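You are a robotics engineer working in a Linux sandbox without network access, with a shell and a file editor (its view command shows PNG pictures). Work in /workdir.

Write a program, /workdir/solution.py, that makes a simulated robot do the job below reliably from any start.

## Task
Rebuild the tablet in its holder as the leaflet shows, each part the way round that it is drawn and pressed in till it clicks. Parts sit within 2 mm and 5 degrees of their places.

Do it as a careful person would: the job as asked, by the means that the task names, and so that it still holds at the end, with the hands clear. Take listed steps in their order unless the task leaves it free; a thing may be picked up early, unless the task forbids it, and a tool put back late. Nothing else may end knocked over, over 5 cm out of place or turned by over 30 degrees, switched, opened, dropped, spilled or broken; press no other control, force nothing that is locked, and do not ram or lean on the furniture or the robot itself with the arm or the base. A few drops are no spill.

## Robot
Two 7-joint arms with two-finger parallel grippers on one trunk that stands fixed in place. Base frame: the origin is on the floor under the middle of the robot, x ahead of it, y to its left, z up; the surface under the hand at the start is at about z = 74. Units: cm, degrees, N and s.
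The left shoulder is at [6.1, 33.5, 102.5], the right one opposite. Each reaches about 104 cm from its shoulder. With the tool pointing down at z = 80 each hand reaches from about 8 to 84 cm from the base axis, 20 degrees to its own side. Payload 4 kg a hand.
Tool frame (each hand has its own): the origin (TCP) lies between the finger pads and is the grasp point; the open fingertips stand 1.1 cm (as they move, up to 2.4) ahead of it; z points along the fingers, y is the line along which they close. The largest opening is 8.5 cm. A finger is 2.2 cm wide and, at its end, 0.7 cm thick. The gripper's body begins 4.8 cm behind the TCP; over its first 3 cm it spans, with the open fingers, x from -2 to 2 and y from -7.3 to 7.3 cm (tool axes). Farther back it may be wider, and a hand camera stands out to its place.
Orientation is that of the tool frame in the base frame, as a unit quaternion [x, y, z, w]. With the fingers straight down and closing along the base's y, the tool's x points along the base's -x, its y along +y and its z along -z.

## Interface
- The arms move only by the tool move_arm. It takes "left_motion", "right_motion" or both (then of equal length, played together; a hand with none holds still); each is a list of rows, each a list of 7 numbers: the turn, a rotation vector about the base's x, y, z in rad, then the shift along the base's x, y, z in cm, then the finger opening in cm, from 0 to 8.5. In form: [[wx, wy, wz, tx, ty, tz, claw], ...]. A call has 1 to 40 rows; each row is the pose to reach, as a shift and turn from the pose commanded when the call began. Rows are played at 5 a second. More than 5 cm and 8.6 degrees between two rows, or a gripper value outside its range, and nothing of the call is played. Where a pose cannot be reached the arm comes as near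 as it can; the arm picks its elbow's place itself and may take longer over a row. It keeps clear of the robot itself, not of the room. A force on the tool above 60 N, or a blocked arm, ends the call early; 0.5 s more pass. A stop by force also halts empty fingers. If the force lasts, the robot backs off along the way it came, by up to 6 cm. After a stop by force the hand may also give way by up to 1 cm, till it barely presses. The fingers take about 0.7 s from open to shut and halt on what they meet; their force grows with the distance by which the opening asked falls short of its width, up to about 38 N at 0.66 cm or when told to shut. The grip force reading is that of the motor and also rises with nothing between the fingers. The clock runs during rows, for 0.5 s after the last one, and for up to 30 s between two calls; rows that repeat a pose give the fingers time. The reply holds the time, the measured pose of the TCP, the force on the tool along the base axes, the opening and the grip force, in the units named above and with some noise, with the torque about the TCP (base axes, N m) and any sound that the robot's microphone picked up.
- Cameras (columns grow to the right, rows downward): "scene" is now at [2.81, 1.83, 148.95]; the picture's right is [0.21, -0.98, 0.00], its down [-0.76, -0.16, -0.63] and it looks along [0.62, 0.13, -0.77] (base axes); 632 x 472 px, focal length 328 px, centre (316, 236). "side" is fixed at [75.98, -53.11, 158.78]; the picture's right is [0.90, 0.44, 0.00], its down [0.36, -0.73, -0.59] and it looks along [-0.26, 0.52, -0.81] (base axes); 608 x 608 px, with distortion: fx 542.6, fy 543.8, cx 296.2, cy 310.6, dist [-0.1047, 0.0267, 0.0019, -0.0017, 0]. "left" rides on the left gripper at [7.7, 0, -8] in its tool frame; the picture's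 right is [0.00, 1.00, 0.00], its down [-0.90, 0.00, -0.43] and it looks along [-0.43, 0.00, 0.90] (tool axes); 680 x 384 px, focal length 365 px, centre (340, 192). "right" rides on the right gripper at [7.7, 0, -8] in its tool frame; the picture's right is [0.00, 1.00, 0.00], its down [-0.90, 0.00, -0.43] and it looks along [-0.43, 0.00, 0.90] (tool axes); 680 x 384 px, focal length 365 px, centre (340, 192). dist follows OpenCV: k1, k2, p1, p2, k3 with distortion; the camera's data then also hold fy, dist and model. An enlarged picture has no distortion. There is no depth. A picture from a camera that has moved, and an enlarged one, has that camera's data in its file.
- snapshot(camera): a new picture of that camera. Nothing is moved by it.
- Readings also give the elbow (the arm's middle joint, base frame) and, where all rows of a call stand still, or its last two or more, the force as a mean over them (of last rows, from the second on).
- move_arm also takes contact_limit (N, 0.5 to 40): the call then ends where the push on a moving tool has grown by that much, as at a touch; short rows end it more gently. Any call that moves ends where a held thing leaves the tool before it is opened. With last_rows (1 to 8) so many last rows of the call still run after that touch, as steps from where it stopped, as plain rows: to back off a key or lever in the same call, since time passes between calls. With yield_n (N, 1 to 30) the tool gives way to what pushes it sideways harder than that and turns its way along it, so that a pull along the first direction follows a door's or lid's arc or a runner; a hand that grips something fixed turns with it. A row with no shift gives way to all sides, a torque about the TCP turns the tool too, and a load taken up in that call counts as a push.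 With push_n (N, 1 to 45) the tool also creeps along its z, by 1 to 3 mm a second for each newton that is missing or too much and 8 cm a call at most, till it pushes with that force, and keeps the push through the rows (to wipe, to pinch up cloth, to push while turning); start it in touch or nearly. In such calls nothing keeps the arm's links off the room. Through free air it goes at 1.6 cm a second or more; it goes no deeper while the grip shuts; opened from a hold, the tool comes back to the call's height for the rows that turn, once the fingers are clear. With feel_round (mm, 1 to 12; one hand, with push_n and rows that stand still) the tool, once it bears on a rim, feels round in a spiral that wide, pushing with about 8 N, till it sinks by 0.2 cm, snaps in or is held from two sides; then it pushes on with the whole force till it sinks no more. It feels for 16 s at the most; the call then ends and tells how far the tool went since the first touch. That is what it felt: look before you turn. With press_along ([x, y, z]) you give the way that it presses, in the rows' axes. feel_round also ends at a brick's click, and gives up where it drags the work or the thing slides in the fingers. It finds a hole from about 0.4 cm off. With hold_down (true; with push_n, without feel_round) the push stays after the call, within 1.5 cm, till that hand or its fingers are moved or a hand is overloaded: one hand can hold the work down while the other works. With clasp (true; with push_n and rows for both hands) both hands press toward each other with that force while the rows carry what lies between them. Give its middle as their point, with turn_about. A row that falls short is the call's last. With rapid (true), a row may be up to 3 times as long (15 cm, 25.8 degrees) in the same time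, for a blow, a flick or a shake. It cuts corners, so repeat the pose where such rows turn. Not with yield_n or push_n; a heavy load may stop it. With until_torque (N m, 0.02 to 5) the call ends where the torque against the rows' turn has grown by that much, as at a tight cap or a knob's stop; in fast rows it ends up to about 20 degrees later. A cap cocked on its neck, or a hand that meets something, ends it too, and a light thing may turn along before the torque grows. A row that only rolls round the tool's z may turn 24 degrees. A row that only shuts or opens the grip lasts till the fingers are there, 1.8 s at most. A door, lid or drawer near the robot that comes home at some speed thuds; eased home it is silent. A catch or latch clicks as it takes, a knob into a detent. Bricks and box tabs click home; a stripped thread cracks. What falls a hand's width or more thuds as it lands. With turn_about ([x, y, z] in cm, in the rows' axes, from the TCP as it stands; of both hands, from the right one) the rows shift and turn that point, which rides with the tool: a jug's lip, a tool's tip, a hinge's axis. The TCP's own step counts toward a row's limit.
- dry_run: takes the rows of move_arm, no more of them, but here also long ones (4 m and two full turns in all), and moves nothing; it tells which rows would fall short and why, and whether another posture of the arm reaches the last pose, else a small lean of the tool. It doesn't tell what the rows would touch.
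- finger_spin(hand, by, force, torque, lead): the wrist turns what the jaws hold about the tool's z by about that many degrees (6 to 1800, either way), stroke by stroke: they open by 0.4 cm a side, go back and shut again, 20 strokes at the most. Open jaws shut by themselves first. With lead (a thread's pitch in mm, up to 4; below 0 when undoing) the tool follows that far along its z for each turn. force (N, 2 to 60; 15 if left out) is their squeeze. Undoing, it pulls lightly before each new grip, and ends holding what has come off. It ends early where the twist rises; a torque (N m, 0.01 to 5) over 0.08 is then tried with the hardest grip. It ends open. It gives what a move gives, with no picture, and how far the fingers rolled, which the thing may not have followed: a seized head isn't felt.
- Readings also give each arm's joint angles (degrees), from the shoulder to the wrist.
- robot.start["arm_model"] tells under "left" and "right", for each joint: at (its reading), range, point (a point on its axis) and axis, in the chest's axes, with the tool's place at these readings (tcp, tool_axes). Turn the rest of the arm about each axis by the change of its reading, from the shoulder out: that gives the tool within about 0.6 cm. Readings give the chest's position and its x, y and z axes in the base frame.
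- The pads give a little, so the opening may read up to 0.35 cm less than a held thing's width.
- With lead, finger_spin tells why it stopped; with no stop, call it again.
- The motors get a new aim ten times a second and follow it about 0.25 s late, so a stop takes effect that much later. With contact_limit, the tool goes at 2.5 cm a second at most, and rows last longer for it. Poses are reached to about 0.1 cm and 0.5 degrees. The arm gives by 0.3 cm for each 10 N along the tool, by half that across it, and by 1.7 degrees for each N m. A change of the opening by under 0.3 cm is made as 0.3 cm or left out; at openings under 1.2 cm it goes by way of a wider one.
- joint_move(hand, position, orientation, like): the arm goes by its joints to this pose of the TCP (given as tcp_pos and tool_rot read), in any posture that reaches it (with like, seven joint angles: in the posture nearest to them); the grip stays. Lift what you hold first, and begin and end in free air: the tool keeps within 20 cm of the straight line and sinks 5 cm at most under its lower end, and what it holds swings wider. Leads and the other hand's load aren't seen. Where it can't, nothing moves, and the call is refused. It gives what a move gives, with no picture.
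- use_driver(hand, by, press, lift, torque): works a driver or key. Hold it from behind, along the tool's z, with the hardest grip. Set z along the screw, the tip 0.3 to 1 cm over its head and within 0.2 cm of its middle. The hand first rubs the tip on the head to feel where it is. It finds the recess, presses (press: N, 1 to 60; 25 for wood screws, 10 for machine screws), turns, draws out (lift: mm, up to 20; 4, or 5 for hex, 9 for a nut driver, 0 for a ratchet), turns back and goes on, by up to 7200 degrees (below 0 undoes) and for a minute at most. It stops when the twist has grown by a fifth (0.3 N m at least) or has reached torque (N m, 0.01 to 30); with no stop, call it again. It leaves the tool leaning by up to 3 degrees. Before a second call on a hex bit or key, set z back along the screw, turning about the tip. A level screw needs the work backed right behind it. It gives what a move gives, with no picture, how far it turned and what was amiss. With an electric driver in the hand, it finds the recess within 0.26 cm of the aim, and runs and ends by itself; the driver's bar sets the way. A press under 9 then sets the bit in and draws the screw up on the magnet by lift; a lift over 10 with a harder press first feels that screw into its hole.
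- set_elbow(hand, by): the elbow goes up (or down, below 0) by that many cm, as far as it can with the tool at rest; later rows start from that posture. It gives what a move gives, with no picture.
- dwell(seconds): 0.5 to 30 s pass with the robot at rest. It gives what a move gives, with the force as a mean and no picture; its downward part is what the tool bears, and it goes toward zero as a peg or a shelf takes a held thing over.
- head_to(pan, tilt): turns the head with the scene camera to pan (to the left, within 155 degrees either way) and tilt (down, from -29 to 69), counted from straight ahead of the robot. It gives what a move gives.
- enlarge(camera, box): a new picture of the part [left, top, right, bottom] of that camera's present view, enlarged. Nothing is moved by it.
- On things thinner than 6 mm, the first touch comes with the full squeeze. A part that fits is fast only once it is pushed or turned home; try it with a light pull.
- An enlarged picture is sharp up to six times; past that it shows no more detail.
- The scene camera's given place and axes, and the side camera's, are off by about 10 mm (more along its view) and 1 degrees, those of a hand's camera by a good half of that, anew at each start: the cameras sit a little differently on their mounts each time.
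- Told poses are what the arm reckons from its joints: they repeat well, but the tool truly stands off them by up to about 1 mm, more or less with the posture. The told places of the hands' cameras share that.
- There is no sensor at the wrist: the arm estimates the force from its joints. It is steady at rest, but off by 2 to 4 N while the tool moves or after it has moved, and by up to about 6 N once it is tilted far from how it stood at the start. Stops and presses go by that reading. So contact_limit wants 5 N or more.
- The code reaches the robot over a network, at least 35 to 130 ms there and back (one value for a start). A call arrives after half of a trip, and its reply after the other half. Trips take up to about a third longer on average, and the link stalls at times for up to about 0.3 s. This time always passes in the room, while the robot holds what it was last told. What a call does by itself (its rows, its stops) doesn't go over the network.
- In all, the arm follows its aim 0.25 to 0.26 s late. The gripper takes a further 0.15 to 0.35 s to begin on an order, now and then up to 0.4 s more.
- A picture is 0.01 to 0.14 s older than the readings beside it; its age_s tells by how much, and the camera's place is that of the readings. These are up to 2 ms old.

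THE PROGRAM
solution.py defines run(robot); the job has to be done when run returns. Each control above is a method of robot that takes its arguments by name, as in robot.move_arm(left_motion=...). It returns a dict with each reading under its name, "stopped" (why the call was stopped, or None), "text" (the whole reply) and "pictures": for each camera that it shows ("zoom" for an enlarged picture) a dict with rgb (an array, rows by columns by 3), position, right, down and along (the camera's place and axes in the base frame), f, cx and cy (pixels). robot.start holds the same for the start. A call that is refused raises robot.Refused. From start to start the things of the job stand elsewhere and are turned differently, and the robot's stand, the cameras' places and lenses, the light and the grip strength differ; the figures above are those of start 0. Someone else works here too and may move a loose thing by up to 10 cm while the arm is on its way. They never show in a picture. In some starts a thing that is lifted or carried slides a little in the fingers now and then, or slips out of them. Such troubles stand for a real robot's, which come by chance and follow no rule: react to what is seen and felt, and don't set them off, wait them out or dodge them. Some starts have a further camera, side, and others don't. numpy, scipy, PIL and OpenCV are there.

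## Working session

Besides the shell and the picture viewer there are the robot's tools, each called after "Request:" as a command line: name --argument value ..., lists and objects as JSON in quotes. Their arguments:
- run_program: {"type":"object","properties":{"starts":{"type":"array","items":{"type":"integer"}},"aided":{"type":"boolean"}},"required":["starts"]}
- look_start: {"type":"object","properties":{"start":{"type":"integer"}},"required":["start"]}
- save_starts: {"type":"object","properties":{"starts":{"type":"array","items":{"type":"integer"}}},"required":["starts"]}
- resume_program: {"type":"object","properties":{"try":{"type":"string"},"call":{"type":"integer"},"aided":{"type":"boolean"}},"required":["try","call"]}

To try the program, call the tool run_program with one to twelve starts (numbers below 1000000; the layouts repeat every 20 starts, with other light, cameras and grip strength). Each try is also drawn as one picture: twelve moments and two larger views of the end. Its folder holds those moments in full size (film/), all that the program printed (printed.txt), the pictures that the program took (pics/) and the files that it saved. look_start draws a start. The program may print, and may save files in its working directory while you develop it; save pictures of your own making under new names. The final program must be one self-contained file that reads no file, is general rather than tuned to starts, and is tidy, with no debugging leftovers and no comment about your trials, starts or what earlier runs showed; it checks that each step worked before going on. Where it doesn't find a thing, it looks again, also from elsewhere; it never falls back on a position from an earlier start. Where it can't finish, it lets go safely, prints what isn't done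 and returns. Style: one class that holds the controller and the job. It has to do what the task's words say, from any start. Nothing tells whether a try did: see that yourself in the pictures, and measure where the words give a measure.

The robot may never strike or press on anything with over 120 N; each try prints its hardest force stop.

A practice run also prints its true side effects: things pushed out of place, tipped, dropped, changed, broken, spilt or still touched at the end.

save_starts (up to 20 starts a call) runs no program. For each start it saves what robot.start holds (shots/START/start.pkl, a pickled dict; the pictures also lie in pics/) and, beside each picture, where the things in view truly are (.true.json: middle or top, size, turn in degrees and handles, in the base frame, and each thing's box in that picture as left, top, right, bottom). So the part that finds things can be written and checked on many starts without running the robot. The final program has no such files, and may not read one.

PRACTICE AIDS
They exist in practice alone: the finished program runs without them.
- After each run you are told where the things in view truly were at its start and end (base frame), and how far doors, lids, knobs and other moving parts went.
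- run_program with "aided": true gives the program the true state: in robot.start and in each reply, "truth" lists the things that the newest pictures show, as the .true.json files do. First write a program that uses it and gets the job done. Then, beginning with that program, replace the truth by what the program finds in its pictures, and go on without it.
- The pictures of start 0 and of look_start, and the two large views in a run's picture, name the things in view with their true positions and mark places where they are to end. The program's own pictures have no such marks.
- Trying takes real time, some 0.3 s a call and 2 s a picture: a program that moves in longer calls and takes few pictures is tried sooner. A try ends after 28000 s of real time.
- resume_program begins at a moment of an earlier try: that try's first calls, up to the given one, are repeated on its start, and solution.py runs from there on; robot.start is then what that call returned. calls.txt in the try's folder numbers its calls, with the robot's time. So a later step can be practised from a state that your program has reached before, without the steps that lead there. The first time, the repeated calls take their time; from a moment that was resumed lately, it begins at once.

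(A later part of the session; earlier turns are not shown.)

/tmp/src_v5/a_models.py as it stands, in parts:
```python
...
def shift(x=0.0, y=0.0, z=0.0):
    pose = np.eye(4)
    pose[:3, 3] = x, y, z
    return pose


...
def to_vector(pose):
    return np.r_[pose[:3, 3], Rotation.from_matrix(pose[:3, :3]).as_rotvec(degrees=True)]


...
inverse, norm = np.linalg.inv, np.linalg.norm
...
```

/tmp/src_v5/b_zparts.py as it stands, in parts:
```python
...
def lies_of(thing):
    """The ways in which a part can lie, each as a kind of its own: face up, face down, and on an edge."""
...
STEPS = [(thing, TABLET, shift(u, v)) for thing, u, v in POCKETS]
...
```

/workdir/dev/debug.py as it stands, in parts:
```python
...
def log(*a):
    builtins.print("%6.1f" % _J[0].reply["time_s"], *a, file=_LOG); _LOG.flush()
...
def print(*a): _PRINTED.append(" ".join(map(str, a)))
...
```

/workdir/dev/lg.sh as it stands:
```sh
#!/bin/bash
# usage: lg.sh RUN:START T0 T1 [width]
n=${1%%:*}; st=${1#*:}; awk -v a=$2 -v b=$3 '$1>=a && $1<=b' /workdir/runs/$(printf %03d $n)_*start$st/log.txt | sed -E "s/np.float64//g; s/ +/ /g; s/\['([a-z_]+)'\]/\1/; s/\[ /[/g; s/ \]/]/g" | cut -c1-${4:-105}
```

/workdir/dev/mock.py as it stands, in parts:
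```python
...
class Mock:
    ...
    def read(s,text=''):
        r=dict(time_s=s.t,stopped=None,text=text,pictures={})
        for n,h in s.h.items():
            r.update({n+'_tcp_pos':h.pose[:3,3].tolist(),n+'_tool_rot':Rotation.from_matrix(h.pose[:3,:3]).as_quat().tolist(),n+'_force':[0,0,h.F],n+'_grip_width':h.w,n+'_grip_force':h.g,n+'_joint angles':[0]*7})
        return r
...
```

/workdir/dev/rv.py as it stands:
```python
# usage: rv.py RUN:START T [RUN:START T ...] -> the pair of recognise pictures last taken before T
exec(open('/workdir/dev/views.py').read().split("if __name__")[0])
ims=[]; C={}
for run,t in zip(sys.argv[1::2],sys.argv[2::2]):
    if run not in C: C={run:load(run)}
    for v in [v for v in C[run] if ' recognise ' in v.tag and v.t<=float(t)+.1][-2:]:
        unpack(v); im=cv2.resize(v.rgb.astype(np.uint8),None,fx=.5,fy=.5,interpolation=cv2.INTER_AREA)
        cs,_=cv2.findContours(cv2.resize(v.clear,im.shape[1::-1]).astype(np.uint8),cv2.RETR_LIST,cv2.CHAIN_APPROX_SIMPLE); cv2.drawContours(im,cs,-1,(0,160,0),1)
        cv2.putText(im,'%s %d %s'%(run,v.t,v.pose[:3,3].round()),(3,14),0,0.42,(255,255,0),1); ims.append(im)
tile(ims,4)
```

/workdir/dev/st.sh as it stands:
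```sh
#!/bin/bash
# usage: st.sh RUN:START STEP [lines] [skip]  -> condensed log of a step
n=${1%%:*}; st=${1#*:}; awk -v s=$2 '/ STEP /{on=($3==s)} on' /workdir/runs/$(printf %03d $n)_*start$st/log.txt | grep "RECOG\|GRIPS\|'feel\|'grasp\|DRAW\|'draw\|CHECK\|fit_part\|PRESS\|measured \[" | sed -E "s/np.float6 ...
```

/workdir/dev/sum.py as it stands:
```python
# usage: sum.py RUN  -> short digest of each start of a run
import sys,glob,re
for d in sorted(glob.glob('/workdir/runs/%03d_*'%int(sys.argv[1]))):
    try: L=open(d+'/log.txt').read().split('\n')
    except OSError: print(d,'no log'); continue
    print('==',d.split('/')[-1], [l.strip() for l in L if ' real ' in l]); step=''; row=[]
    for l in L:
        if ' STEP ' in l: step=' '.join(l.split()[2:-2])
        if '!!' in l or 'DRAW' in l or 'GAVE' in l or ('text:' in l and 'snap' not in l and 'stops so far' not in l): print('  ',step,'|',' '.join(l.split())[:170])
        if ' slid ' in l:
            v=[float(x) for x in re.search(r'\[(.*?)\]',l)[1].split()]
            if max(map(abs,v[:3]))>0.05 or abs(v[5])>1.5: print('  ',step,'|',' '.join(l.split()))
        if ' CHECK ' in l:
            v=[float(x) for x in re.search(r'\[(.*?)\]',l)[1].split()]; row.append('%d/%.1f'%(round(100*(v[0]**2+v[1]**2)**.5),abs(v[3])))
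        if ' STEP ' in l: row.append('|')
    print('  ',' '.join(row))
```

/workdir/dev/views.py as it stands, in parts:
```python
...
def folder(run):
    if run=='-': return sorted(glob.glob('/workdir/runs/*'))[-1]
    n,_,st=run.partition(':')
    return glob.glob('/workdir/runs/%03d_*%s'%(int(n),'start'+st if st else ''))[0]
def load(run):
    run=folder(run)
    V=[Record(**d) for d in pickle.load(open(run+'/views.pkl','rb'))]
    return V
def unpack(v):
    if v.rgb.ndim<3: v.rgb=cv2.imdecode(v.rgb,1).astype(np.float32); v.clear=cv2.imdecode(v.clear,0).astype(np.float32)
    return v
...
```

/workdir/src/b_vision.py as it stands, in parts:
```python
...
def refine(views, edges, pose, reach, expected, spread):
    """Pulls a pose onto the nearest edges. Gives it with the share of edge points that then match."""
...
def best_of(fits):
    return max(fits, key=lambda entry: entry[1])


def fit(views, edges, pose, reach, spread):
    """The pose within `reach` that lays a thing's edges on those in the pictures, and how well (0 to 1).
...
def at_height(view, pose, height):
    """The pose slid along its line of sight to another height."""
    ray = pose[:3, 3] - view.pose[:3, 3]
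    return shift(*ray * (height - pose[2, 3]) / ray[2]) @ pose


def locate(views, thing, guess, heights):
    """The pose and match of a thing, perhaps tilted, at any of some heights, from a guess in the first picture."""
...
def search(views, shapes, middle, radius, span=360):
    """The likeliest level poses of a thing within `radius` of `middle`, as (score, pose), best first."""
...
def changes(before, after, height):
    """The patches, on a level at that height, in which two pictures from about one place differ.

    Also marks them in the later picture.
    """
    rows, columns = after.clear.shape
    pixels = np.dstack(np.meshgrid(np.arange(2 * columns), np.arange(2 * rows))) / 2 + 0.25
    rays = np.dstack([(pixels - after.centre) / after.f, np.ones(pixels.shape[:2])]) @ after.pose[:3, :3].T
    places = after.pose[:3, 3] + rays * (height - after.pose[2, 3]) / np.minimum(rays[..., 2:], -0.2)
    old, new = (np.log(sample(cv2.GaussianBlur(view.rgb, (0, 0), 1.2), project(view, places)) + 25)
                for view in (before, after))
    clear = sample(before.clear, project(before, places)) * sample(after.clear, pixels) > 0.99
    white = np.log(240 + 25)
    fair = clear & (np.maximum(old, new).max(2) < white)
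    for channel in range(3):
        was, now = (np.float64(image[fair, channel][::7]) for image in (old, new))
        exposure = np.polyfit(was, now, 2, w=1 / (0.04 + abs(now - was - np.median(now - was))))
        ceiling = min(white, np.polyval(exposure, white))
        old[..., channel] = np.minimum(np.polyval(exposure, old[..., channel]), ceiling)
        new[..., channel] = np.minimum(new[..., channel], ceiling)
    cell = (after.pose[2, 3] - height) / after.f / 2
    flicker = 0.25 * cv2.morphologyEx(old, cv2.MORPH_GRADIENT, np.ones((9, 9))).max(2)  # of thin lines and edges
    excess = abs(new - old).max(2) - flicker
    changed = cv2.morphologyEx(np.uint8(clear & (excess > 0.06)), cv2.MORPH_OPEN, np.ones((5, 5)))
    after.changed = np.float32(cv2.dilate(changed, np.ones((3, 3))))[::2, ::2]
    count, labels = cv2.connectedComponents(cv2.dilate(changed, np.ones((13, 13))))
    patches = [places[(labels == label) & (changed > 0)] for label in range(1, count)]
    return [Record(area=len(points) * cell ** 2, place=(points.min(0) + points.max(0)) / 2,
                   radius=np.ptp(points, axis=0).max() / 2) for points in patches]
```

```bash
cd /workdir && python3 dev/sum.py 36 | cut -c1-200
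```

```text
== 036_start41 ['1067.2 real 1725.1895732879639 cpu 143.69345137 views 248']
   3 large camera | 290.7 slid [ 0.05 -0.08 0. 0. -0. -0. ] match 0.96 w 1.4
   6 card reader | 442.4 DRAW [0. 0.03] 0.35
   9 headphone socket | 568.4 slid [ 0.11 0.01 -0. 0. 0. 0. ] match 0.95 w 1.61
   10 loudspeaker | 620.8 !! play the right arm stopped: stopped in row 17 (right hand): the held thing left the tool; the commanded pose is now the measured one
   10 loudspeaker | 620.8 !! fit_part the right arm stopped: stopped in row 17 (right hand): the held thing left the tool; the commanded pose is now the measured one
   10 loudspeaker | 656.2 slid [ 0.19 -0.01 0. -0. 0. 0. ] match 0.87 w 2.21
   10 loudspeaker | 675.6 slid [ 0.06 0.03 -0. 0. -0. -0. ] match 0.92 w 2.21
   11 loudspeaker | 721.7 slid [ 0.08 -0.02 -0. 0. -0. -0. ] match 0.96 w 2.21
   14 back cover | 912.0 DRAW [-0.97 0.07] 0.35
   14 back cover | 919.2 !! play the right arm stopped: stopped in row 15 (right hand): the force on the tool changed by as much as was asked; the commanded pose now lies on the row's line,
   14 back cover | 923.7 DRAW [0.02 0.11] 0.35
   16 camera window | 1045.5 DRAW [-0.04 0.04] 0.35
   | 2/0.4 3/0.0 | 4/0.5 3/0.1 | 1/0.6 1/0.3 | 2/1.7 2/1.5 | 5/0.2 1/0.2 | 6/0.0 1/0.0 | 3/4.0 5/0.4 0/0.5 | 4/0.1 0/0.4 | 3/0.3 3/0.1 | 4/0.0 2/0.2 | 1/0.2 1/0.1 | 2/0.2 16/0.0 | 4/0.2 0/0.1 | 2/0.1 
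== 036_start42 ['1038.8 real 1693.8871245384216 cpu 154.930123935 views 248']
   0 main board | 146.9 slid [ 0.07 -0.12 0. 0. 0. 0.09] match 0.96 w 2.6
   1 wide shield | 194.7 !! play the right arm stopped: stopped in row 2 (right hand): the held thing left the tool; the commanded pose is now the measured one
   1 wide shield | 194.7 !! fit_part the right arm stopped: stopped in row 2 (right hand): the held thing left the tool; the commanded pose is now the measured one
   1 wide shield | 232.8 slid [-0.03 -0.07 0. -0. -0. -0.03] match 0.98 w 3.4
   2 small shield | 281.1 slid [-0.11 0. -0. 0. 0. -0.01] match 1.00 w 2.0
   6 card reader | 447.1 slid [-0.06 0.02 -0. -0. -0. -0.01] match 0.83 w 1.4
   7 antenna | 519.5 slid [-0.08 0.09 0. -0. 0. -0. ] match 0.95 w 0.88
   8 charging board | 564.3 slid [ 0.14 0.06 -0. 0. 0. -0. ] match 0.77 w 2.0
   8 charging board | 568.5 slid [-0.01 -0.07 -0. 0. 0. -0. ] match 0.80 w 2.0
   9 headphone socket | 604.3 slid [-0.08 -0.06 -0. 0. -0. -0. ] match 0.97 w 1.6
   12 battery | 735.5 slid [-0. -0.06 0. -0. 0. 0.05] match 0.92 w 5.4
   12 battery | 753.3 text: ['heard: pop']
   13 battery | 784.1 slid [ 0.09 0.04 0. -0. -0. 0.05] match 0.93 w 5.4
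   13 battery | 806.4 text: ['heard: pop']
   14 back cover | 929.6 DRAW [-0.11 -0. ] 0.35
   15 white plate | 968.4 slid [ 0.01 -0.07 0. -0. 0. 0.02] match 0.91 w 2.6
   | 2/0.1 3/0.0 | 1/0.2 1/0.0 | 8/0.1 6/0.1 | 7/0.4 9/0.4 | 5/0.5 2/0.3 | 3/0.0 1/0.1 | 5/0.7 0/0.9 | 4/0.8 2/0.7 | 4/0.6 2/0.2 | 0/0.5 2/0.3 | 5/0.7 3/0.6 | 5/1.1 1/1.1 | 3/0.8 4/0.6 | 1/0.6 4/0.0 |
== 036_start43 ['1174.2 real 1802.4146513938904 cpu 150.918009614 views 257']
   3 large camera | 297.4 slid [-0.01 -0.07 0. -0. -0. -0. ] match 0.88 w 1.41
   3 large camera | 329.3 slid [ 0.13 -0.05 0. -0. 0. -0. ] match 0.87 w 1.41
   4 small camera | 373.4 slid [-0.06 -0.09 0. 0. -0. -0. ] match 0.98 w 0.99
   4 small camera | 394.1 DRAW [-0.01 -0.03] 0.35
   5 vibration motor | 436.9 slid [ 0.06 0.02 0. -0. -0. -0. ] match 0.95 w 1.2
   6 card reader | 485.4 slid [-0.08 0. -0. -0. -0. -0.01] match 0.90 w 1.41
   6 card reader | 509.0 !! fit_part it does not lie where it should
   6 card reader | 549.6 slid [ 0.23 -0.11 0. 0. 0. 0. ] match 0.96 w 1.41
   6 card reader | 569.6 slid [-0.03 -0.12 0. -0. 0. -0. ] match 0.97 w 1.41
   12 battery | 849.2 slid [ 0.08 0.04 -0. -0. 0. 0.04] match 0.92 w 5.41
   12 battery | 868.9 text: ['heard: pop']
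   13 battery | 903.0 slid [ 0.1 -0.01 0. -0. 0. 0.1 ] match 0.92 w 5.41
   14 back cover | 1025.1 DRAW [0.33 0.01] 0.35
   14 back cover | 1037.4 DRAW [0.29 0.06] 0.75
   16 camera window | 1141.9 slid [ 0.08 0. -0. -0. 0. 0. ] match 0.93 w 2.0
   | 2/0.1 3/0.0 | 2/0.5 2/0.1 | 3/0.1 4/0.2 | 4/0.4 3/0.0 | 3/3.9 5/0.4 2/0.5 | 4/0.2 0/0.0 | 4/0.4 0/0.5 | 5/0.1 1/0.2 | 3/1.4 3/1.1 | 6/0.6 3/0.2 | 2/0.8 1/0.6 | 3/0.5 1/0.9 | 4/0.6 1/0.1 | 1/0.2 1
== 036_start44 ['1124.2 real 1770.411171913147 cpu 148.756347378 views 258']
   1 wide shield | 196.3 slid [-0.13 -0.03 0. -0. 0. -0. ] match 0.99 w 2.01
   3 large camera | 283.8 slid [-0.05 -0.1 0. 0. 0. 0. ] match 0.85 w 1.41
   6 card reader | 410.9 slid [-0.09 -0.02 -0. -0. -0. 0.01] match 0.91 w 1.41
   8 charging board | 500.8 slid [-0.06 0.01 -0. 0. 0. 0. ] match 0.86 w 2.01
   9 headphone socket | 545.2 slid [ 0.06 -0.02 -0. 0. 0. 0. ] match 0.96 w 1.59
   12 battery | 698.5 text: ['heard: pop']
   13 battery | 725.1 !! play the left arm stopped: stopped in row 9 (left hand): the held thing left the tool; the commanded pose is now the measured one
   13 battery | 725.1 !! fit_part the left arm stopped: stopped in row 9 (left hand): the held thing left the tool; the commanded pose is now the measured one
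   13 battery | 784.5 !! play the left arm stopped: stopped in row 7 (left hand): the held thing left the tool; the commanded pose is now the measured one
   13 battery | 784.5 !! fit_part the left arm stopped: stopped in row 7 (left hand): the held thing left the tool; the commanded pose is now the measured one
   13 battery | 826.9 slid [ 0.03 -0.86 -0. -0. 0. 0.05] match 0.79 w 7.41
   13 battery | 829.4 !! play the right arm stopped: stopped in row 8 (right hand): the force on the tool changed by as much as was asked; the commanded pose now lies on the row's line, 
   13 battery | 829.4 !! fit_part the right arm stopped: stopped in row 8 (right hand): the force on the tool changed by as much as was asked; the commanded pose now lies on the row's li
   13 battery | 830.5 !! play the right arm stopped: stopped in row 3 (right hand): the force on the tool changed by as much as was asked; the commanded pose now lies on the row's line, 
   13 battery | 869.5 slid [-0.05 -0.06 0. -0. 0. 0.07] match 0.92 w 5.4
   14 back cover | 973.8 DRAW [-0.34 0.03] 0.35
   14 back cover | 990.1 text: ['heard: pop']
   16 camera window | 1088.6 slid [-0.06 -0.05 -0. 0. 0. 0. ] match 0.97 w 2.01
   | 3/0.1 3/0.1 | 5/0.4 1/0.3 | 3/0.3 4/0.2 | 4/0.1 8/0.2 | 2/0.0 1/0.1 | 7/0.0 1/0.0 | 3/0.3 1/0.2 | 5/0.0 1/0.0 | 1/0.2 1/0.6 | 5/0.0 0/0.3 | 1/0.1 2/0.2 | 6/0.0 0/0.1 | 0/0.7 2/0.2 | 5/0.1 2/0.0 |
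== 036_start45 []
   1 wide shield | 197.7 slid [ 0.04 -0.08 0. -0. -0. -0.02] match 0.97 w 3.4
   6 card reader | 431.5 DRAW [0.01 0.01] 0.35
   7 antenna | 465.5 slid [-0.05 -0.06 -0. 0. -0. -0. ] match 1.00 w 0.88
   8 charging board | 512.1 slid [-0.02 0.1 0. 0. 0. 0. ] match 0.81 w 2.0
   11 loudspeaker | 638.3 slid [ 0.07 -0. -0. 0. 0. 0.01] match 0.96 w 2.2
   12 battery | 699.8 text: ['heard: pop']
   14 back cover | 831.7 DRAW [-0.36 -0.01] 0.35
   | 5/0.1 1/0.1 | 5/0.7 3/0.2 | 3/0.3 3/0.2 | 6/0.1 9/0.1 | 4/0.0 1/0.1 | 5/0.0 2/0.1 | 1/4.2 4/1.7 1/1.4 | 2/0.1 1/0.1 | 1/1.7 4/1.3 | 1/2.0 1/1.7 | 1/0.1 0/0.2 | 1/0.1 2/0.0 | 2/0.7 2/0.3 | 1/0.4 1
== 036_start46 ['1228.4 real 1841.618549823761 cpu 147.787535991 views 265']
   0 main board | 137.6 slid [-0.02 -0.07 -0. 0. -0. 0.28] match 0.92 w 2.6
   1 wide shield | 192.3 slid [ 0.01 -0.1 0. 0. 0. 0.01] match 0.95 w 2.0
   1 wide shield | 223.3 slid [-0.02 -0.16 0. 0. 0. 0.03] match 0.96 w 2.0
   2 small shield | 271.8 slid [ 0.06 0.11 0. 0. -0. 0. ] match 0.96 w 2.0
   2 small shield | 302.4 slid [ 0.14 -0.1 0. 0. 0. 0.02] match 0.98 w 2.0
   3 large camera | 349.9 slid [ 0.08 0.07 0. -0. 0. 0. ] match 0.87 w 1.4
   3 large camera | 381.9 slid [ 0.09 -0.01 0. 0. -0. 0. ] match 0.91 w 1.4
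   4 small camera | 435.2 slid [ 0.13 -0.05 -0. 0. -0. 0. ] match 0.99 w 1.0
   5 vibration motor | 489.1 slid [ 0.11 -0.03 -0. 0. 0. 0. ] match 0.96 w 1.2
   6 card reader | 534.0 slid [ 0.01 -0.09 -0. -0. -0. 0.01] match 0.93 w 1.4
   6 card reader | 565.7 slid [-0. -0.12 -0. 0. -0. 0.02] match 0.83 w 1.4
   7 antenna | 610.9 slid [-0. 0.17 -0. -0. 0. 0. ] match 0.92 w 0.88
   8 charging board | 668.0 slid [ 0.1 -0.04 -0. 0. -0. 0. ] match 0.94 w 2.0
   9 headphone socket | 723.2 slid [ 0.11 -0.01 0. 0. 0. 0. ] match 0.99 w 1.6
   9 headphone socket | 742.5 DRAW [ 0.06 -0.01] 0.35
   10 loudspeaker | 791.0 slid [ 0.1 -0.04 -0. 0. 0. 0.02] match 0.93 w 2.2
   10 loudspeaker | 796.3 slid [ 0.02 0.16 -0. 0. 0. 0.01] match 0.88 w 2.2
   10 loudspeaker | 808.9 !! play the left arm stopped: stopped in row 15 (left hand): the force on the tool changed by as much as was asked; the commanded pose now lies on the row's line, a
   10 loudspeaker | 812.8 DRAW [ 0.26 -0.05] 0.35
   11 loudspeaker | 849.4 slid [ 0.1 0.03 -0. 0. 0. 0.01] match 0.94 w 2.2
   12 battery | 892.9 slid [ 0.1 -0.02 -0. 0. 0. 0.13] match 0.96 w 5.4
   12 battery | 913.3 text: ['heard: pop']
   13 battery | 947.7 slid [ 0.1 0.01 -0. 0. 0. 0.19] match 0.92 w 5.4
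   13 battery | 973.6 text: ['heard: pop']
   14 back cover | 1077.3 DRAW [0.24 0.09] 0.35
   14 back cover | 1087.2 DRAW [0.15 0.08] 0.35
   14 back cover | 1097.0 DRAW [-0.03 0.01] 0.35
   15 white plate | 1136.8 slid [-0.04 -0.09 0. 0. -0. 0.1 ] match 0.84 w 2.6
   16 camera window | 1196.7 slid [ 0.12 -0.01 -0. 0. 0. 0. ] match 0.93 w 2.0
   | 1/0.2 2/0.1 | 6/0.2 2/0.1 | 3/1.0 3/0.6 | 7/1.1 9/1.2 | 3/1.8 1/2.1 | 5/0.1 3/0.0 | 5/1.4 1/1.7 | 2/0.6 3/0.8 | 3/2.3 0/2.1 | 6/2.8 4/0.3 2/0.2 | 26/0.5 5/1.1 0/1.2 | 4/0.2 3/0.2 | 4/0.7 1/0.5 | 
== 036_start47 ['1005.5 real 1659.3712515830994 cpu 136.850633907 views 240']
   6 card reader | 419.2 slid [-0.06 -0.01 -0. -0. -0. -0.01] match 0.90 w 1.41
   11 loudspeaker | 680.7 slid [-0.01 -0.06 -0. 0. -0. -0.01] match 0.98 w 2.19
   11 loudspeaker | 700.2 DRAW [-0.01 -0.19] 0.35
   13 battery | 796.5 text: ['heard: pop']
   15 white plate | 918.3 slid [ 0.01 -0.06 0. 0. 0. 0.07] match 0.91 w 2.61
   | 1/0.1 1/0.1 | 3/0.1 2/0.3 | 3/0.3 3/0.2 | 3/0.9 4/0.8 | 4/0.4 2/0.5 | 5/0.0 1/0.1 | 4/0.4 12/0.5 | 5/0.6 1/0.1 | 1/0.1 2/0.1 | 4/0.7 1/0.2 | 4/0.2 1/0.1 | 19/0.2 4/0.2 0/0.0 | 3/0.4 2/0.3 | 7/0.8
== 036_start48 ['1020.0 real 1689.4466507434845 cpu 141.485064688 views 244']
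   0 main board | 153.6 slid [ 0.01 -0.11 0. 0. 0. 0.3 ] match 0.97 w 2.58
   4 small camera | 324.4 slid [ 0.03 -0.06 0. 0. -0. -0. ] match 0.83 w 0.99
   6 card reader | 428.3 DRAW [-0.05 0. ] 0.35
   8 charging board | 502.6 slid [ 0.08 -0.01 -0. -0. 0. 0.01] match 0.56 w 1.97
   12 battery | 672.0 slid [ 0.09 0.01 0. -0. -0. 0. ] match 0.93 w 5.41
   12 battery | 691.5 text: ['heard: pop']
   13 battery | 722.6 slid [ 0.14 0.05 0. -0. 0. 0.16] match 0.90 w 5.41
   14 back cover | 821.8 DRAW [-1.14 -0.02] 0.35
   14 back cover | 830.5 DRAW [-0.37 -0.06] 0.35
   14 back cover | 851.5 text: ['heard: pop']
   14 back cover | 863.7 text: ['heard: pop']
   15 white plate | 903.9 slid [-0.03 -0.09 0. 0. 0. 0.07] match 0.91 w 2.58
   15 white plate | 928.8 DRAW [-0.02 0.02] 0.35
   16 camera window | 966.4 slid [ 0.03 -0.11 0. -0. -0. -0. ] match 1.00 w 2.01
   16 camera window | 986.9 !! play the right arm stopped: stopped in row 15 (right hand): the force on the tool changed by as much as was asked; the commanded pose now lies on the row's line,
   16 camera window | 991.5 DRAW [-0.16 0.03] 0.35
   16 camera window | 1002.1 DRAW [ 0.07 -0.03] 0.35
   | 0/0.1 4/0.2 | 7/0.1 5/0.1 | 3/1.3 2/0.9 | 4/0.0 6/0.0 | 2/0.3 1/0.1 | 4/0.1 1/0.1 | 5/3.1 4/1.2 1/1.1 | 6/0.3 1/0.2 | 4/1.2 4/1.2 | 4/0.1 2/0.2 | 2/0.2 1/0.3 | 4/0.0 1/0.1 | 3/1.1 1/0.4 | 3/0.2 1
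```

```bash
cd /workdir && ls runs/036_start45; tail -12 runs/036_start45/log.txt | cut -c1-200; echo; tail -3 runs/036_start45/calls.txt | cut -c1-200; echo; bash dev/lg.sh 36:47 785 805 | cut -c1-150; echo; bash dev/lg.sh 36:48 838 872 | cut -c1-150
```

```text
log.txt
pics
printed.txt
solution.py
state00.pkl
state01.pkl
state02.pkl
state03.pkl
state04.pkl
state05.pkl
state06.pkl
state07.pkl
state08.pkl
state09.pkl
state10.pkl
state11.pkl
state12.pkl
state13.pkl
state14.pkl
state15.pkl
state16.pkl
 890.7       ['press'] l err [ 0.02  0.02 -0.04] F [ 0.1  0.3 -0.7] w 0.0 33.6 q [ 23  67 -30  45  29  73  45]
 892.0       ['lift'] l err [ 0.03 -0.02  0.06] F [0.5 2.8 1.1] w 0.0 33.9 q [ 23  64 -31  42  28  78  46]
 892.0   PRESS clicks 16 of 16
 893.0       ['hover'] l err [ 0.04 -0.03  0.08] F [ 0.2  2.6 -1. ] w 0.0 32.9 q [ 20  62 -31  49  28  75  46]
 893.0    truth [([65.0, -3.0, 76.6], -90.0, 0)]
 893.0    coverfit [ 64.96  -3.03  76.89  -0.    -0.   -89.47] 1.00
 893.0    coverfit [ 64.96  -3.03  76.89   0.    -0.   -89.47] 1.00
 893.0   refresh l back cover [ 0.02  0.01 -0.   -0.02] holder  match 1.00
 893.0   CHECK [-0.04  0.02  0.    0.45] match 1.00 
 893.0 STEP 16 camera window call 675
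 896.7       ['park'] l err [-0.01 -0.01  0.06] F [-1.1  0.1  1.5] w 0.0 33.2 q [-53  12 -43 101   9  70  98]
 901.3       ['view_from_above'] r err [ 0.05  0.04 -0.04] F [-1.3 -1.   1.7] w 8.48 0.1 q [ -6  42 -19  60  13  80 -11]


 785.5 set_down l err [-0.02 -0.01 -0.] F [0. -0.9 0.7] w 5.4 18.1 q [25 59 -18 62 17 62 -43]
 787.5 release l err [-0.03 -0.01 -0.] F [0. -0.9 1.1] w 5.73 0.1 q [25 59 -18 62 17 62 -43]
 789.0 lift l err [0. -0.01 0.1] F [-0.7 -1.2 1.2] w 5.73 0.1 q [25 56 -18 60 16 67 -43]
 790.0 hover l err [0. 0.02 0.06] F [0.6 -1. 1.9] w 0.0 19.1 q [26 52 -18 67 16 63 -45]
 790.0 refresh l tablet [-0.06 0.05 -0.02 0.06] holder [-0.05 0.08 1.03] match 0.98
 790.0 CHECK [0.06 -0.04 0. 0.76] match 0.97 
 791.4 press l err [-0.04 -0.04 -0.01] F [-0.6 -1.1 1.4] w 0.0 39.3 q [25 55 -18 60 16 67 -42]
 793.0 press l err [-0.04 0.06 0.] F [-0.6 0.2 1.9] w 0.0 39.4 q [25 58 -18 62 18 62 -44]
 794.4 press l err [0.07 -0.03 0.4] F [-0.6 -0.1 7.1] w 0.0 38.7 q [25 58 -18 63 18 61 -44]
 795.6 text: ['heard: snap']
 795.6 press l err [0.17 -0.07 0.75] F [-2. 1.1 12.4] w 0.0 39.0 q [25 58 -18 63 18 61 -44]
 796.5 text: ['heard: pop']
 796.5 press l err [-0.04 -0. 0.01] F [-0.7 -0.4 2.4] w 0.0 39.3 q [25 58 -18 62 18 62 -44]
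 798.1 lift l err [-0.03 -0.03 0.07] F [-0.3 -0.3 0.7] w 0.0 39.9 q [25 55 -19 60 17 67 -43]
 798.1 PRESS clicks 13 of 14
 799.2 press l err [-0.04 -0.03 -0.01] F [0.1 -0.9 1.] w 0.0 39.2 q [25 58 -18 54 17 70 -41]
 800.8 press l err [0. -0.01 -0.02] F [-0.6 1.4 2.3] w 0.0 39.3 q [25 61 -18 56 17 65 -41]
 802.1 press l err [0.02 -0.06 0.39] F [-2.6 1.6 7.7] w 0.0 38.6 q [25 61 -18 56 17 65 -41]
 803.5 text: ['heard: snap']
 803.5 press l err [0.07 -0.1 0.7] F [-2.3 1.6 11.4] w 0.0 39.2 q [25 61 -18 57 17 64 -42]
 804.5 press l err [-0.08 -0.02 -0.01] F [-0.6 0.3 1.5] w 0.0 39.2 q [25 61 -17 56 17 65 -42]

 839.0 press r err [0.32 0.18 1.59] F [-2.7 -0.8 24.] w 0.0 38.6 q [48 61 45 66 -42 68 -4]
 840.2 press r err [0.41 0.22 1.99] F [-2.7 -1.3 29.2] w 0.0 38.6 q [48 61 44 66 -42 67 -3]
 842.2 press r err [0.5 0.26 2.38] F [-2.9 -2.3 35.1] w 0.0 39.0 q [48 61 44 66 -42 67 -3]
 844.1 press r err [0.63 0.27 2.78] F [-3.3 -2.2 40.5] w 0.0 38.4 q [48 61 44 66 -42 67 -3]
 846.1 press r err [0.74 0.32 3.16] F [-3.7 -2.9 45.6] w 0.0 39.4 q [48 61 45 67 -43 67 -3]
 848.0 text: ['heard: snap']
 848.0 press r err [0.86 0.38 3.54] F [-1.8 -2. 49.] w 0.0 39.0 q [48 61 45 67 -43 66 -2]
 850.2 press r err [-0.01 0.02 -0.01] F [-0.2 -0.1 1.8] w 0.0 39.3 q [48 62 45 65 -42 69 -4]
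 851.5 text: ['heard: pop']
 851.5 lift r err [-0.03 0. 0.07] F [0.8 -0.3 -0.1] w 0.0 39.1 q [48 59 47 63 -40 74 -5]
 851.5 PRESS clicks 14 of 15
 852.7 press r err [-0.03 0. 0.] F [1.3 0.4 -0.6] w 0.0 39.2 q [49 62 46 53 -40 78 -12]
 854.2 press r err [-0.04 0.02 0.01] F [1.2 0.5 -0.3] w 0.0 39.7 q [49 65 44 55 -41 73 -11]
 855.6 press r err [0.04 0.08 0.42] F [1.5 0.8 5.6] w 0.0 39.2 q [49 65 45 56 -42 73 -10]
 856.8 press r err [0.14 0.13 0.8] F [0.4 0.3 11.] w 0.0 39.2 q [49 65 45 56 -42 73 -10]
 857.9 press r err [0.23 0.16 1.16] F [1.1 -0.1 15.] w 0.0 39.1 q [49 65 45 56 -42 72 -10]
 859.1 press r err [0.31 0.2 1.55] F [-0.2 -0.2 20.1] w 0.0 38.8 q [49 65 45 56 -42 72 -10]
 860.2 press r err [0.37 0.24 1.94] F [-0.9 -0.6 25.1] w 0.0 39.2 q [49 65 45 57 -42 72 -10]
 862.2 text: ['heard: snap']
 862.2 press r err [0.42 0.29 2.29] F [-1.9 -0.6 31.] w 0.0 38.6 q [49 65 45 57 -42 72 -10]
 863.7 text: ['heard: pop']
 863.7 press r err [-0.09 0.05 -0.02] F [1. 1.2 0.8] w 0.0 39.7 q [49 65 45 56 -42 73 -11]
 865.1 lift r err [-0.02 0.02 -0.01] F [1.8 0.5 0.] w 0.0 38.6 q [49 62 47 53 -41 78 -12]
 865.1 PRESS clicks 14 of 15
 866.5 press r err [-0.07 0.01 -0.02] F [1.2 0. -0.1] w 0.0 39.2 q [46 56 47 68 -40 71 1]
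 868.2 press r err [0.03 0.07 -0.03] F [0.6 0.3 -0.5] w 0.0 39.1 q [45 59 45 70 -42 66 2]
 869.6 press r err [-0.01 0.1 0.31] F [0.5 0.6 4.5] w 0.0 38.8 q [45 60 45 70 -42 66 2]
 870.8 press r err [0.06 0.13 0.7] F [-0.1 -0.1 10.1] w 0.0 39.0 q [45 60 45 71 -42 65 2]
 871.9 press r err [0.13 0.17 1.09] F [-2.3 -1. 16.9] w 0.0 38.9 q [45 60 44 71 -42 65 2]tail: cannot open 'runs/036_start45/calls.txt' for reading: No such file or directory
```

```bash
cd /workdir && cat > dev/pops.py <<'EOF'
# usage: pops.py RUN...  -> presses of the steps that needed more than one
import sys,glob,re
n=0
for r in sys.argv[1:]:
  for d in sorted(glob.glob('/workdir/runs/%03d_*'%int(r))):
    try: L=open(d+'/log.txt').read().split('\n')
    except OSError: continue
    n+=1; step='';P={};cur='';ev=''
    for l in L:
        if ' STEP ' in l: step=' '.join(l.split()[2:4]); cur=''
        if 'text:' in l and 'heard' in l: ev+='S'*l.count('snap')+'p'*l.count('pop')
        elif ev and ' F [' in l:
            f=float(re.search(r'F \[(.*?)\]',l)[1].split()[2]); cur+='%s%d '%(ev,f); ev=''
        if ' PRESS ' in l: P.setdefault(step,[]).append(cur.strip() or '-'); cur=''
    print(d.split('/')[-1][:12],{k:v for k,v in P.items() if len(v)>1 or k.startswith('14')})
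EOF
python3 dev/pops.py 29 31 35 36 | sed "s/'//g" | cut -c1-260
```

```text
029_start1 {14 back: [S28 p0, S22]}
029_start10 {14 back: [S27 p-1, S20]}
029_start2 {13 battery: [S14 p3, S10], 14 back: [S23 p4, S20]}
029_start3 {14 back: [S21 p-2, S16]}
029_start5 {14 back: [S30]}
029_start6 {14 back: [S32]}
029_start7 {13 battery: [S16 p0, S16], 14 back: [S27]}
029_start8 {13 battery: [S16 p2, S13], 14 back: [S20]}
031_start20 {14 back: [S23]}
031_start29 {0 main: [-, S21]}
031_start36 {12 battery: [S17 p0, S23], 13 battery: [S17 p1, S16], 14 back: [S32 p0, S26]}
031_start37 {12 battery: [S20 p0, S19], 14 back: [S33]}
031_start38 {13 battery: [S16 p1, S13], 14 back: [S25]}
031_start39 {13 battery: [S19 p2, S19], 14 back: [S33 p1, S30]}
031_start40 {14 back: [S27]}
031_start9 {0 main: [-, S29], 12 battery: [S10 p0, S12], 14 back: [S29]}
035_start121 {8 charging: [-, -, -], 13 battery: [S11 p1, S22], 14 back: [-, -, -, -, -, -, -, -, -, -, -, -, -, -, -, -, -, -, -, -, -, -, -, -, -, -, -, -, -, -, -, S34 p0, S40 p0]}
035_start126 {12 battery: [-, -, -, S11 p0, S8], 14 back: [S23 p2, S24]}
035_start133 {14 back: [S24 p-3, S24]}
035_start137 {12 battery: [S16 p1, S15], 13 battery: [S9 p0, S10], 14 back: [S29]}
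036_start41 {14 back: [S20]}
036_start42 {12 battery: [S12 p3, S12], 13 battery: [S21 p1, S20], 14 back: [S36]}
036_start43 {12 battery: [S12 p2, S17], 14 back: [S20]}
036_start44 {14 back: [S32 p0, S35]}
036_start45 {12 battery: [S11 p2, S9], 14 back: [S21]}
036_start46 {12 battery: [S16 p1, S12], 13 battery: [S12 p1, S12], 14 back: [S20]}
036_start47 {13 battery: [S12 p2, S11], 14 back: [S25]}
036_start48 {12 battery: [S15 p1, S14], 14 back: [S49 p0, S31 p0, S22]}
```

```bash
cd /workdir && bash dev/st.sh 36:43 6 14; echo; bash dev/st.sh 36:44 13 30; echo; bash dev/st.sh 35:133 0 40
```

```text
 478.5 measured [65.27 -32.83 75.5 0 0 -19.51] z-floor -0.52 match 0.77
 482.0 [feel] r err [-0.02 -0.02 -0.04] F [-0.2 0.9 0.8] w 2.27 0.1
 484.0 [grasp] r err [-0.01 -0.01 -0.02] F [-0.2 1.1 0.7] w 1.41 20.0
 485.4 [grasp] r err [-0.02 -0.02 0.] F [-0.3 1.4 -1.1] w 1.41 20.0
 509.0 !! it does not lie where it should
 533.1 REC UP [46.37 15.22 73.99 0  0  -13.32] truth [[46.3 15.2 74.2] -14.0 0]
 533.1 GRIPS 0 [v-0.8 v+0.0 u+0.0 u-0.8 v+0.8 u+0.8]
 543.4 [feel] l err [0.01 -0.03 0.38] F [-1.1 -0.4 9.3] w 2.21 0.0
 544.8 [grasp] l err [0.02 -0.06 0.17] F [0.7 -1.7 4.7] w 1.41 23.3
 546.3 [grasp] l err [0 -0.05 0.] F [1.7 0.3 0.] w 1.41 23.5
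 561.8 measured [48.9 10.93 73.96 0 0 -18.7] z-floor -2.01 match 0.93
 565.9 [feel] l err [-0.04 -0.03 0.1] F [0.4 -0.6 2.8] w 2.21 0.1
 568.0 [grasp] l err [-0.03 -0.06 0.12] F [0.3 -0.7 5.3] w 1.41 18.0
 569.6 [grasp] l err [-0.03 -0.05 0.03] F [2.4 -0.8 -0.3] w 1.41 16.9

 715.9 measured [58.2 32.37 75.49 0 0 -73.6] z-floor -0.49 match 0.98
 718.8 [feel] l err [-0.03 0.01 -0.03] F [2.6 0.4 2.8] w 6.24 0.1
 720.6 [grasp] l err [-0.02 0.01 -0.] F [2.6 0.4 2.5] w 5.4 16.2
 721.8 [grasp] l err [-0.03 0 0.01] F [1.4 0.7 0.] w 5.4 15.7
 725.1 !! the left arm stopped: stopped in row 9 left hand: the held thing left the tool; the commanded pose is now
 740.1 REC UP [58.39 17.96 75.03 6.61 9.82 -78.1] truth [[58.5 17.9 75.3] -79.0 11 [58.6 0.1 76.2] -90.0 0]
 740.1 GRIPS 0 [v+0.0 u-2.2 u+0.0 v-1.6 v+1.6 u+2.2]
 752.0 [feel] l err [0.01 0.01 0.16] F [1. 3.6 3.4] w 8.25 0.9
 754.0 [grasp] l err [0.08 -0.04 0.48] F [-0.2 1.6 9.1] w 7.41 31.0
 755.4 [grasp] l err [0.02 -0.02 -0.] F [0.6 0.8 -1.7] w 7.41 30.0
 774.0 measured [48.08 -7.06 73.97 0 0 -90.] z-floor -2.00 match 0.95
 778.0 [feel] l err [0 0.04 -0.07] F [1.9 1.2 2.4] w 6.27 0.1
 780.0 [grasp] l err [0.04 -0.03 0.06] F [1.3 1.8 3.7] w 5.4 15.5
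 781.2 [grasp] l err [-0.02 -0.02 -0.02] F [2. 1.1 -0.9] w 5.4 16.2
 784.5 !! the left arm stopped: stopped in row 7 left hand: the held thing left the tool; the commanded pose is now
 809.4 REC UP [56.66 -6.47 76.19 0  0  -90.5] truth [[56.6 -6.5 76.5] -91.0 1 [58.6 0.1 76.2] -90.0 0]
 809.4 GRIPS 0 [v+0.0 v-1.6 v+1.6 u-2.2 u+0.0 u+2.2]
 820.5 [feel] r err [-0.02 0.02 -0.04] F [0.9 -0.3 1.] w 8.25 0.1
 822.3 [grasp] r err [0.05 0.01 0.08] F [1.5 0.3 1.6] w 7.41 30.8
 823.5 [grasp] r err [-0.03 -0.01 -0.03] F [0.7 0.5 -1.] w 7.41 31.0
 829.4 !! the right arm stopped: stopped in row 8 right hand: the force on the tool changed by as much as was asked
 853.8 REC UP [48.59 -6.81 73.86 0  0  -89.09] truth [[48.6 -6.8 74.2] -89.0 0 [58.5 0.1 76.2] -90.0 0]
 853.8 GRIPS 0 [u+0.0 u-2.2 u+2.2 v-1.6 v+0.0 v+1.6]
 861.7 measured [48.5 -6.76 73.97 0 0 -89.18] z-floor -2.00 match 0.91
 865.6 [feel] r err [-0.02 0 -0.03] F [-0.9 -0.5 0.4] w 6.24 0.1
 867.6 [grasp] r err [-0.01 0.04 0.08] F [0.1 -0.7 2.6] w 5.4 15.8
 869.5 [grasp] r err [-0.01 0.02 0.02] F [0.6 0.2 1.3] w 5.4 16.3
 880.9 CHECK [0.01 -0.05 0 0.08] match 0.88 
 888.5 PRESS clicks 14 of 14
 889.5 CHECK [0 -0.02 0 0.01] match 0.86 

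 129.2 measured [78.49 41.52 75.45 0 0 -62.28] z-floor -0.46 match 0.99
 132.2 [feel] l err [0.01 0.02 -0.03] F [-1.6 0.1 -0.5] w 3.37 0.1
 133.9 [grasp] l err [0 0.02 -0.04] F [-1.6 0.2 -0.5] w 2.6 18.9
 135.2 [grasp] l err [0.03 0.01 0.] F [-0.4 0.3 -0.4] w 2.6 18.8
 139.8 !! dropped on purpose
 154.0 REC UP [75.08 16.65 76.19 0  0  -83.39] truth [[75.2 16.6 76.5] -83.0 0]
 154.0 GRIPS 0 [v-3.4 v+3.4 v+0.0]
 162.1 [feel] l err [0.04 0.01 0.02] F [-1.2 0.3 -1.5] w 3.41 0.0
 164.0 [grasp] l err [0.03 0.02 0.01] F [-1.1 0.3 -1.7] w 2.6 29.3
 165.4 [grasp] l err [-0.01 0.05 -0.02] F [-1.6 -1.2 -2.3] w 2.6 29.1
 175.2 !! it had to be laid on the tablet
 189.5 REC UP [69.02 8.08 76.01 0  0  -89.09] truth [[69.1 8.0 76.3] -89.0 5]
 192.5 CHECK [-0.19 -5.04 0 1.22] match 0.81 
 194.3 [draw] l err [0 -0.01 -0.02] F [-0.4 -1.2 -1.2] w 3.28 0.0
 197.8 [feel] l err [0.09 -0.02 0.4] F [-1.5 -1.4 3.9] w 3.32 1.0
 201.6 [draw] l err [-0.1 -0.03 0.43] F [-3.9 0 4.4] w 3.32 0.5
 204.1 DRAW [5.05 -0.17] 0.35
 205.4 CHECK [-0.24 -1.82 0 -3.38] match 0.98 
 208.0 [draw] l err [0 0.05 0.01] F [-0.4 -0.2 -1.] w 3.28 0.1
 211.5 [feel] l err [0.02 -0.03 0.44] F [-2.6 0.5 4.6] w 3.32 0.6
 214.3 [draw] l err [-0.08 -0.02 0.39] F [-3.7 0.4 4.1] w 3.32 0.4
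 216.0 DRAW [1.8 -0.24] 0.35
 217.4 CHECK [-0.03 -0.55 0 -1.85] match 0.95 
 219.2 [draw] l err [-0.02 -0.01 0.01] F [-2.9 0.6 -0.8] w 3.28 0.0
 222.8 [feel] l err [-0.01 -0.01 0.33] F [-1.8 0.1 1.9] w 3.28 0.0
 224.5 [draw] l err [-0.05 -0.05 0.27] F [-2.4 0.2 2.5] w 3.32 0.5
 226.8 DRAW [0.53 -0.03] 0.35
 228.1 CHECK [-0.04 -0.55 0 -1.84] match 0.94 
 230.6 [draw] l err [-0.03 0.03 0.04] F [-0.5 -0.1 -1.] w 3.28 0.1
 234.1 [feel] l err [0.02 0.03 0.31] F [-1.6 0.9 2.9] w 3.28 0.8
 235.3 [draw] l err [0.09 0.01 0.7] F [-2.4 0.7 7.2] w 3.28 0.7
 237.0 [draw] l err [-0.11 -0.02 0.67] F [-6.4 1.8 8.2] w 3.32 0.8
 239.5 DRAW [0.54 -0.04] 0.75
 240.7 CHECK [-0.03 -0.52 0 -1.92] match 0.95 
 243.2 [draw] l err [-0.09 0.03 0.01] F [0.5 -0.5 -1.1] w 3.28 0.0
 246.8 [feel] l err [0 0 0.34] F [-1.8 -0.2 4.5] w 3.28 0.1
 248.2 [draw] l err [0.13 -0.05 1.11] F [-2.2 0 12.5] w 3.32 1.0
 249.9 [draw] l err [-0.11 -0.06 1.08] F [-7.8 1.6 12.] w 3.32 1.3
 252.7 DRAW [0.51 -0.02] 1.15
 254.5 CHECK [-0.02 -0.57 0 -1.15] match 0.84 
```

```bash
cd /workdir && python3 dev/rv.py 35:121 1791 35:126 1679 35:126 2854 35:126 724 35:126 903 35:133 1558 35:137 632 35:126 800
```

```text
(no output)
```

View /workdir/dev/a.png

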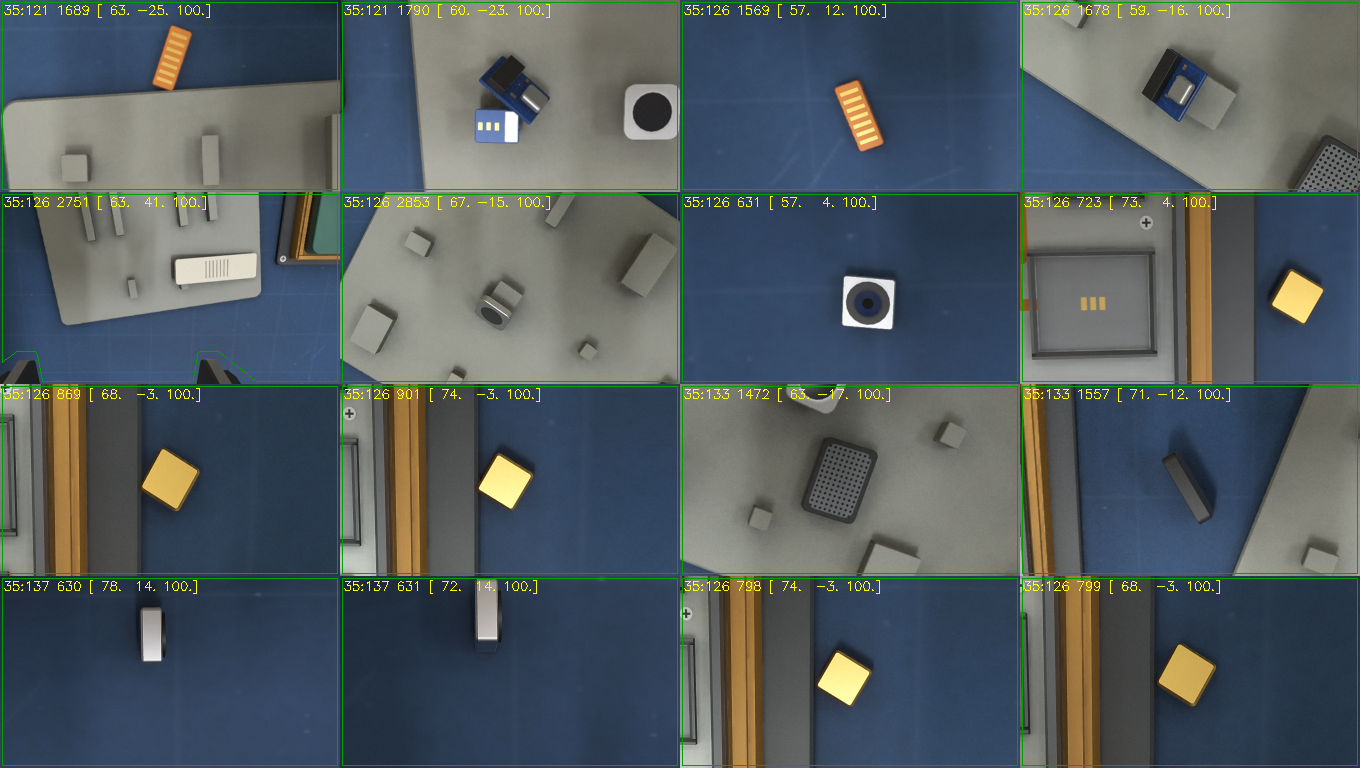

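```bash
cd /workdir && cat > dev/mkpairs.py <<'EOF'
# collects the pairs of recognise pictures with the truth -> /tmp/rec_pairs.pkl
exec(open('/workdir/dev/views.py').read().split("if __name__")[0])
P={p.name:p for p,_,_ in STEPS}; out=[]
for run in sys.argv[1:]:
    V=load(run); seen=set(); st=pickle.load(open(folder(run)+'/state00.pkl','rb')); holder=st['holder']
    R=[v for v in V if ' recognise ' in v.tag]
    for a,b in zip(R,R[1:]):
        if not (b.t-a.t<4 and a.tag.split()[2:]==b.tag.split()[2:]): continue
        name=a.tag.split(' ',3)[3]; n=name.split(); thing=P[name]
        ray=a.pose[:3,:3]@np.r_[(np.array([340,192])-a.centre)/a.f,1]; place=a.pose[:3,3]+ray*(holder[2,3]-1.2-a.pose[2,3])/ray[2]
        radius=max(1.0,192/a.f*27-1.5*norm(thing.half))
        tr=[t for t in a.truth if n[0] in t['name'] and n[-1] in t['name'] and norm(t['centre'][:2]-place[:2])<radius+0.7]
        if name=='white plate': continue
        key=(name,)+tuple(np.round(place[:2]/1.5))+tuple(round(t['tilt']/10) for t in tr)
        if key in seen: continue
        seen.add(key)
        for v in (a,b): v.truth=None; v.best=None
        out.append(dict(run=run,t=int(a.t),name=name,views=[a,b],truth=tr and tr[0],place=place,radius=radius,holder=holder))
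pickle.dump(out,open('/tmp/rec_pairs.pkl','wb')); print(len(out), sum(bool(o['truth']) for o in out))
print(sorted((o['truth']['tilt']) for o in out if o['truth']))
EOF
python3 dev/mkpairs.py 33:101 33:106 33:113 33:117 35:121 35:126 35:133 35:137 36:41 36:42 36:43 36:44
```

```text
Traceback (most recent call last):
  File "/workdir/dev/mkpairs.py", line 12, in <module>
    tr=[t for t in a.truth if n[0] in t['name'] and n[-1] in t['name'] and norm(t['centre'][:2]-place[:2])<radius+0.7]
                   ^^^^^^^
TypeError: 'NoneType' object is not iterable
```

```bash
cd /workdir && sed -i 's/for v in (a,b): v.truth=None; v.best=None/for v in (a,b): v.best=None/' dev/mkpairs.py && python3 dev/mkpairs.py 33:101 33:106 33:113 33:117 35:121 35:126 35:133 35:137 36:41 36:42 36:43 36:44
cat > /tmp/t13.py <<'EOF'
exec(open('/workdir/dev/views.py').read().split("if __name__")[0])
D=pickle.load(open('/tmp/rec_pairs.pkl','rb')); P={p.name:p for p,_,_ in STEPS}
for d in D:
    if d['run']=='35:126' and d['name']=='small camera' or d['run']=='35:137' and d['t']==630:
        views=[unpack(v) for v in d['views']]; thing=P[d['name']]; print(d['t'],d['truth']['centre'],d['truth']['tilt'],d['truth']['yaw'])
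        lie=lies_of(thing)[1+(d['t']==630)]
        score,guess=search(views[:1],lie.shapes,d['place'],d['radius'],lie.span)[0]
        first,edges,top=views[0],lie.edges,shift(z=lie.shapes[0].top); heights=d['holder'][2,3]+np.arange(-2.1,2,0.4)
        at=lambda pose,h: at_height(first,pose@top,h+top[2,3])@inverse(top)
        F=[fit([first],edges,at(guess,h),0.4,[1,1,0,0,0,4]) for h in heights[1::3]]; print(' single',[(round(p[2,3],1),round(m,2)) for p,m in F])
        g=best_of(F)[0]
        F=[refine(views,edges,at(g,h),0.9,at(g,h),[1,1,1,0,0,4]) for h in heights]; print(' both',[(round(p[2,3],1),round(m,2)) for p,m in F])
        p,m=locate(views,lie,guess,heights); print(' ->',to_vector(p).round(1),round(m,2))
EOF
python3 /tmp/t13.py | sed 's/np.float64//g'
```

```text
Traceback (most recent call last):
  File "/workdir/dev/mkpairs.py", line 5, in <module>
    V=load(run); seen=set(); st=pickle.load(open(folder(run)+'/state00.pkl','rb')); holder=st['holder']
  File "<string>", line 9, in load
FileNotFoundError: [Errno 2] No such file or directory: '/workdir/runs/033_start117/views.pkl'
Traceback (most recent call last):
  File "/tmp/t13.py", line 2, in <module>
    D=pickle.load(open('/tmp/rec_pairs.pkl','rb')); P={p.name:p for p,_,_ in STEPS}
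                  ~~~~^^^^^^^^^^^^^^^^^^^^^^^^^^^
FileNotFoundError: [Errno 2] No such file or directory: '/tmp/rec_pairs.pkl'
```

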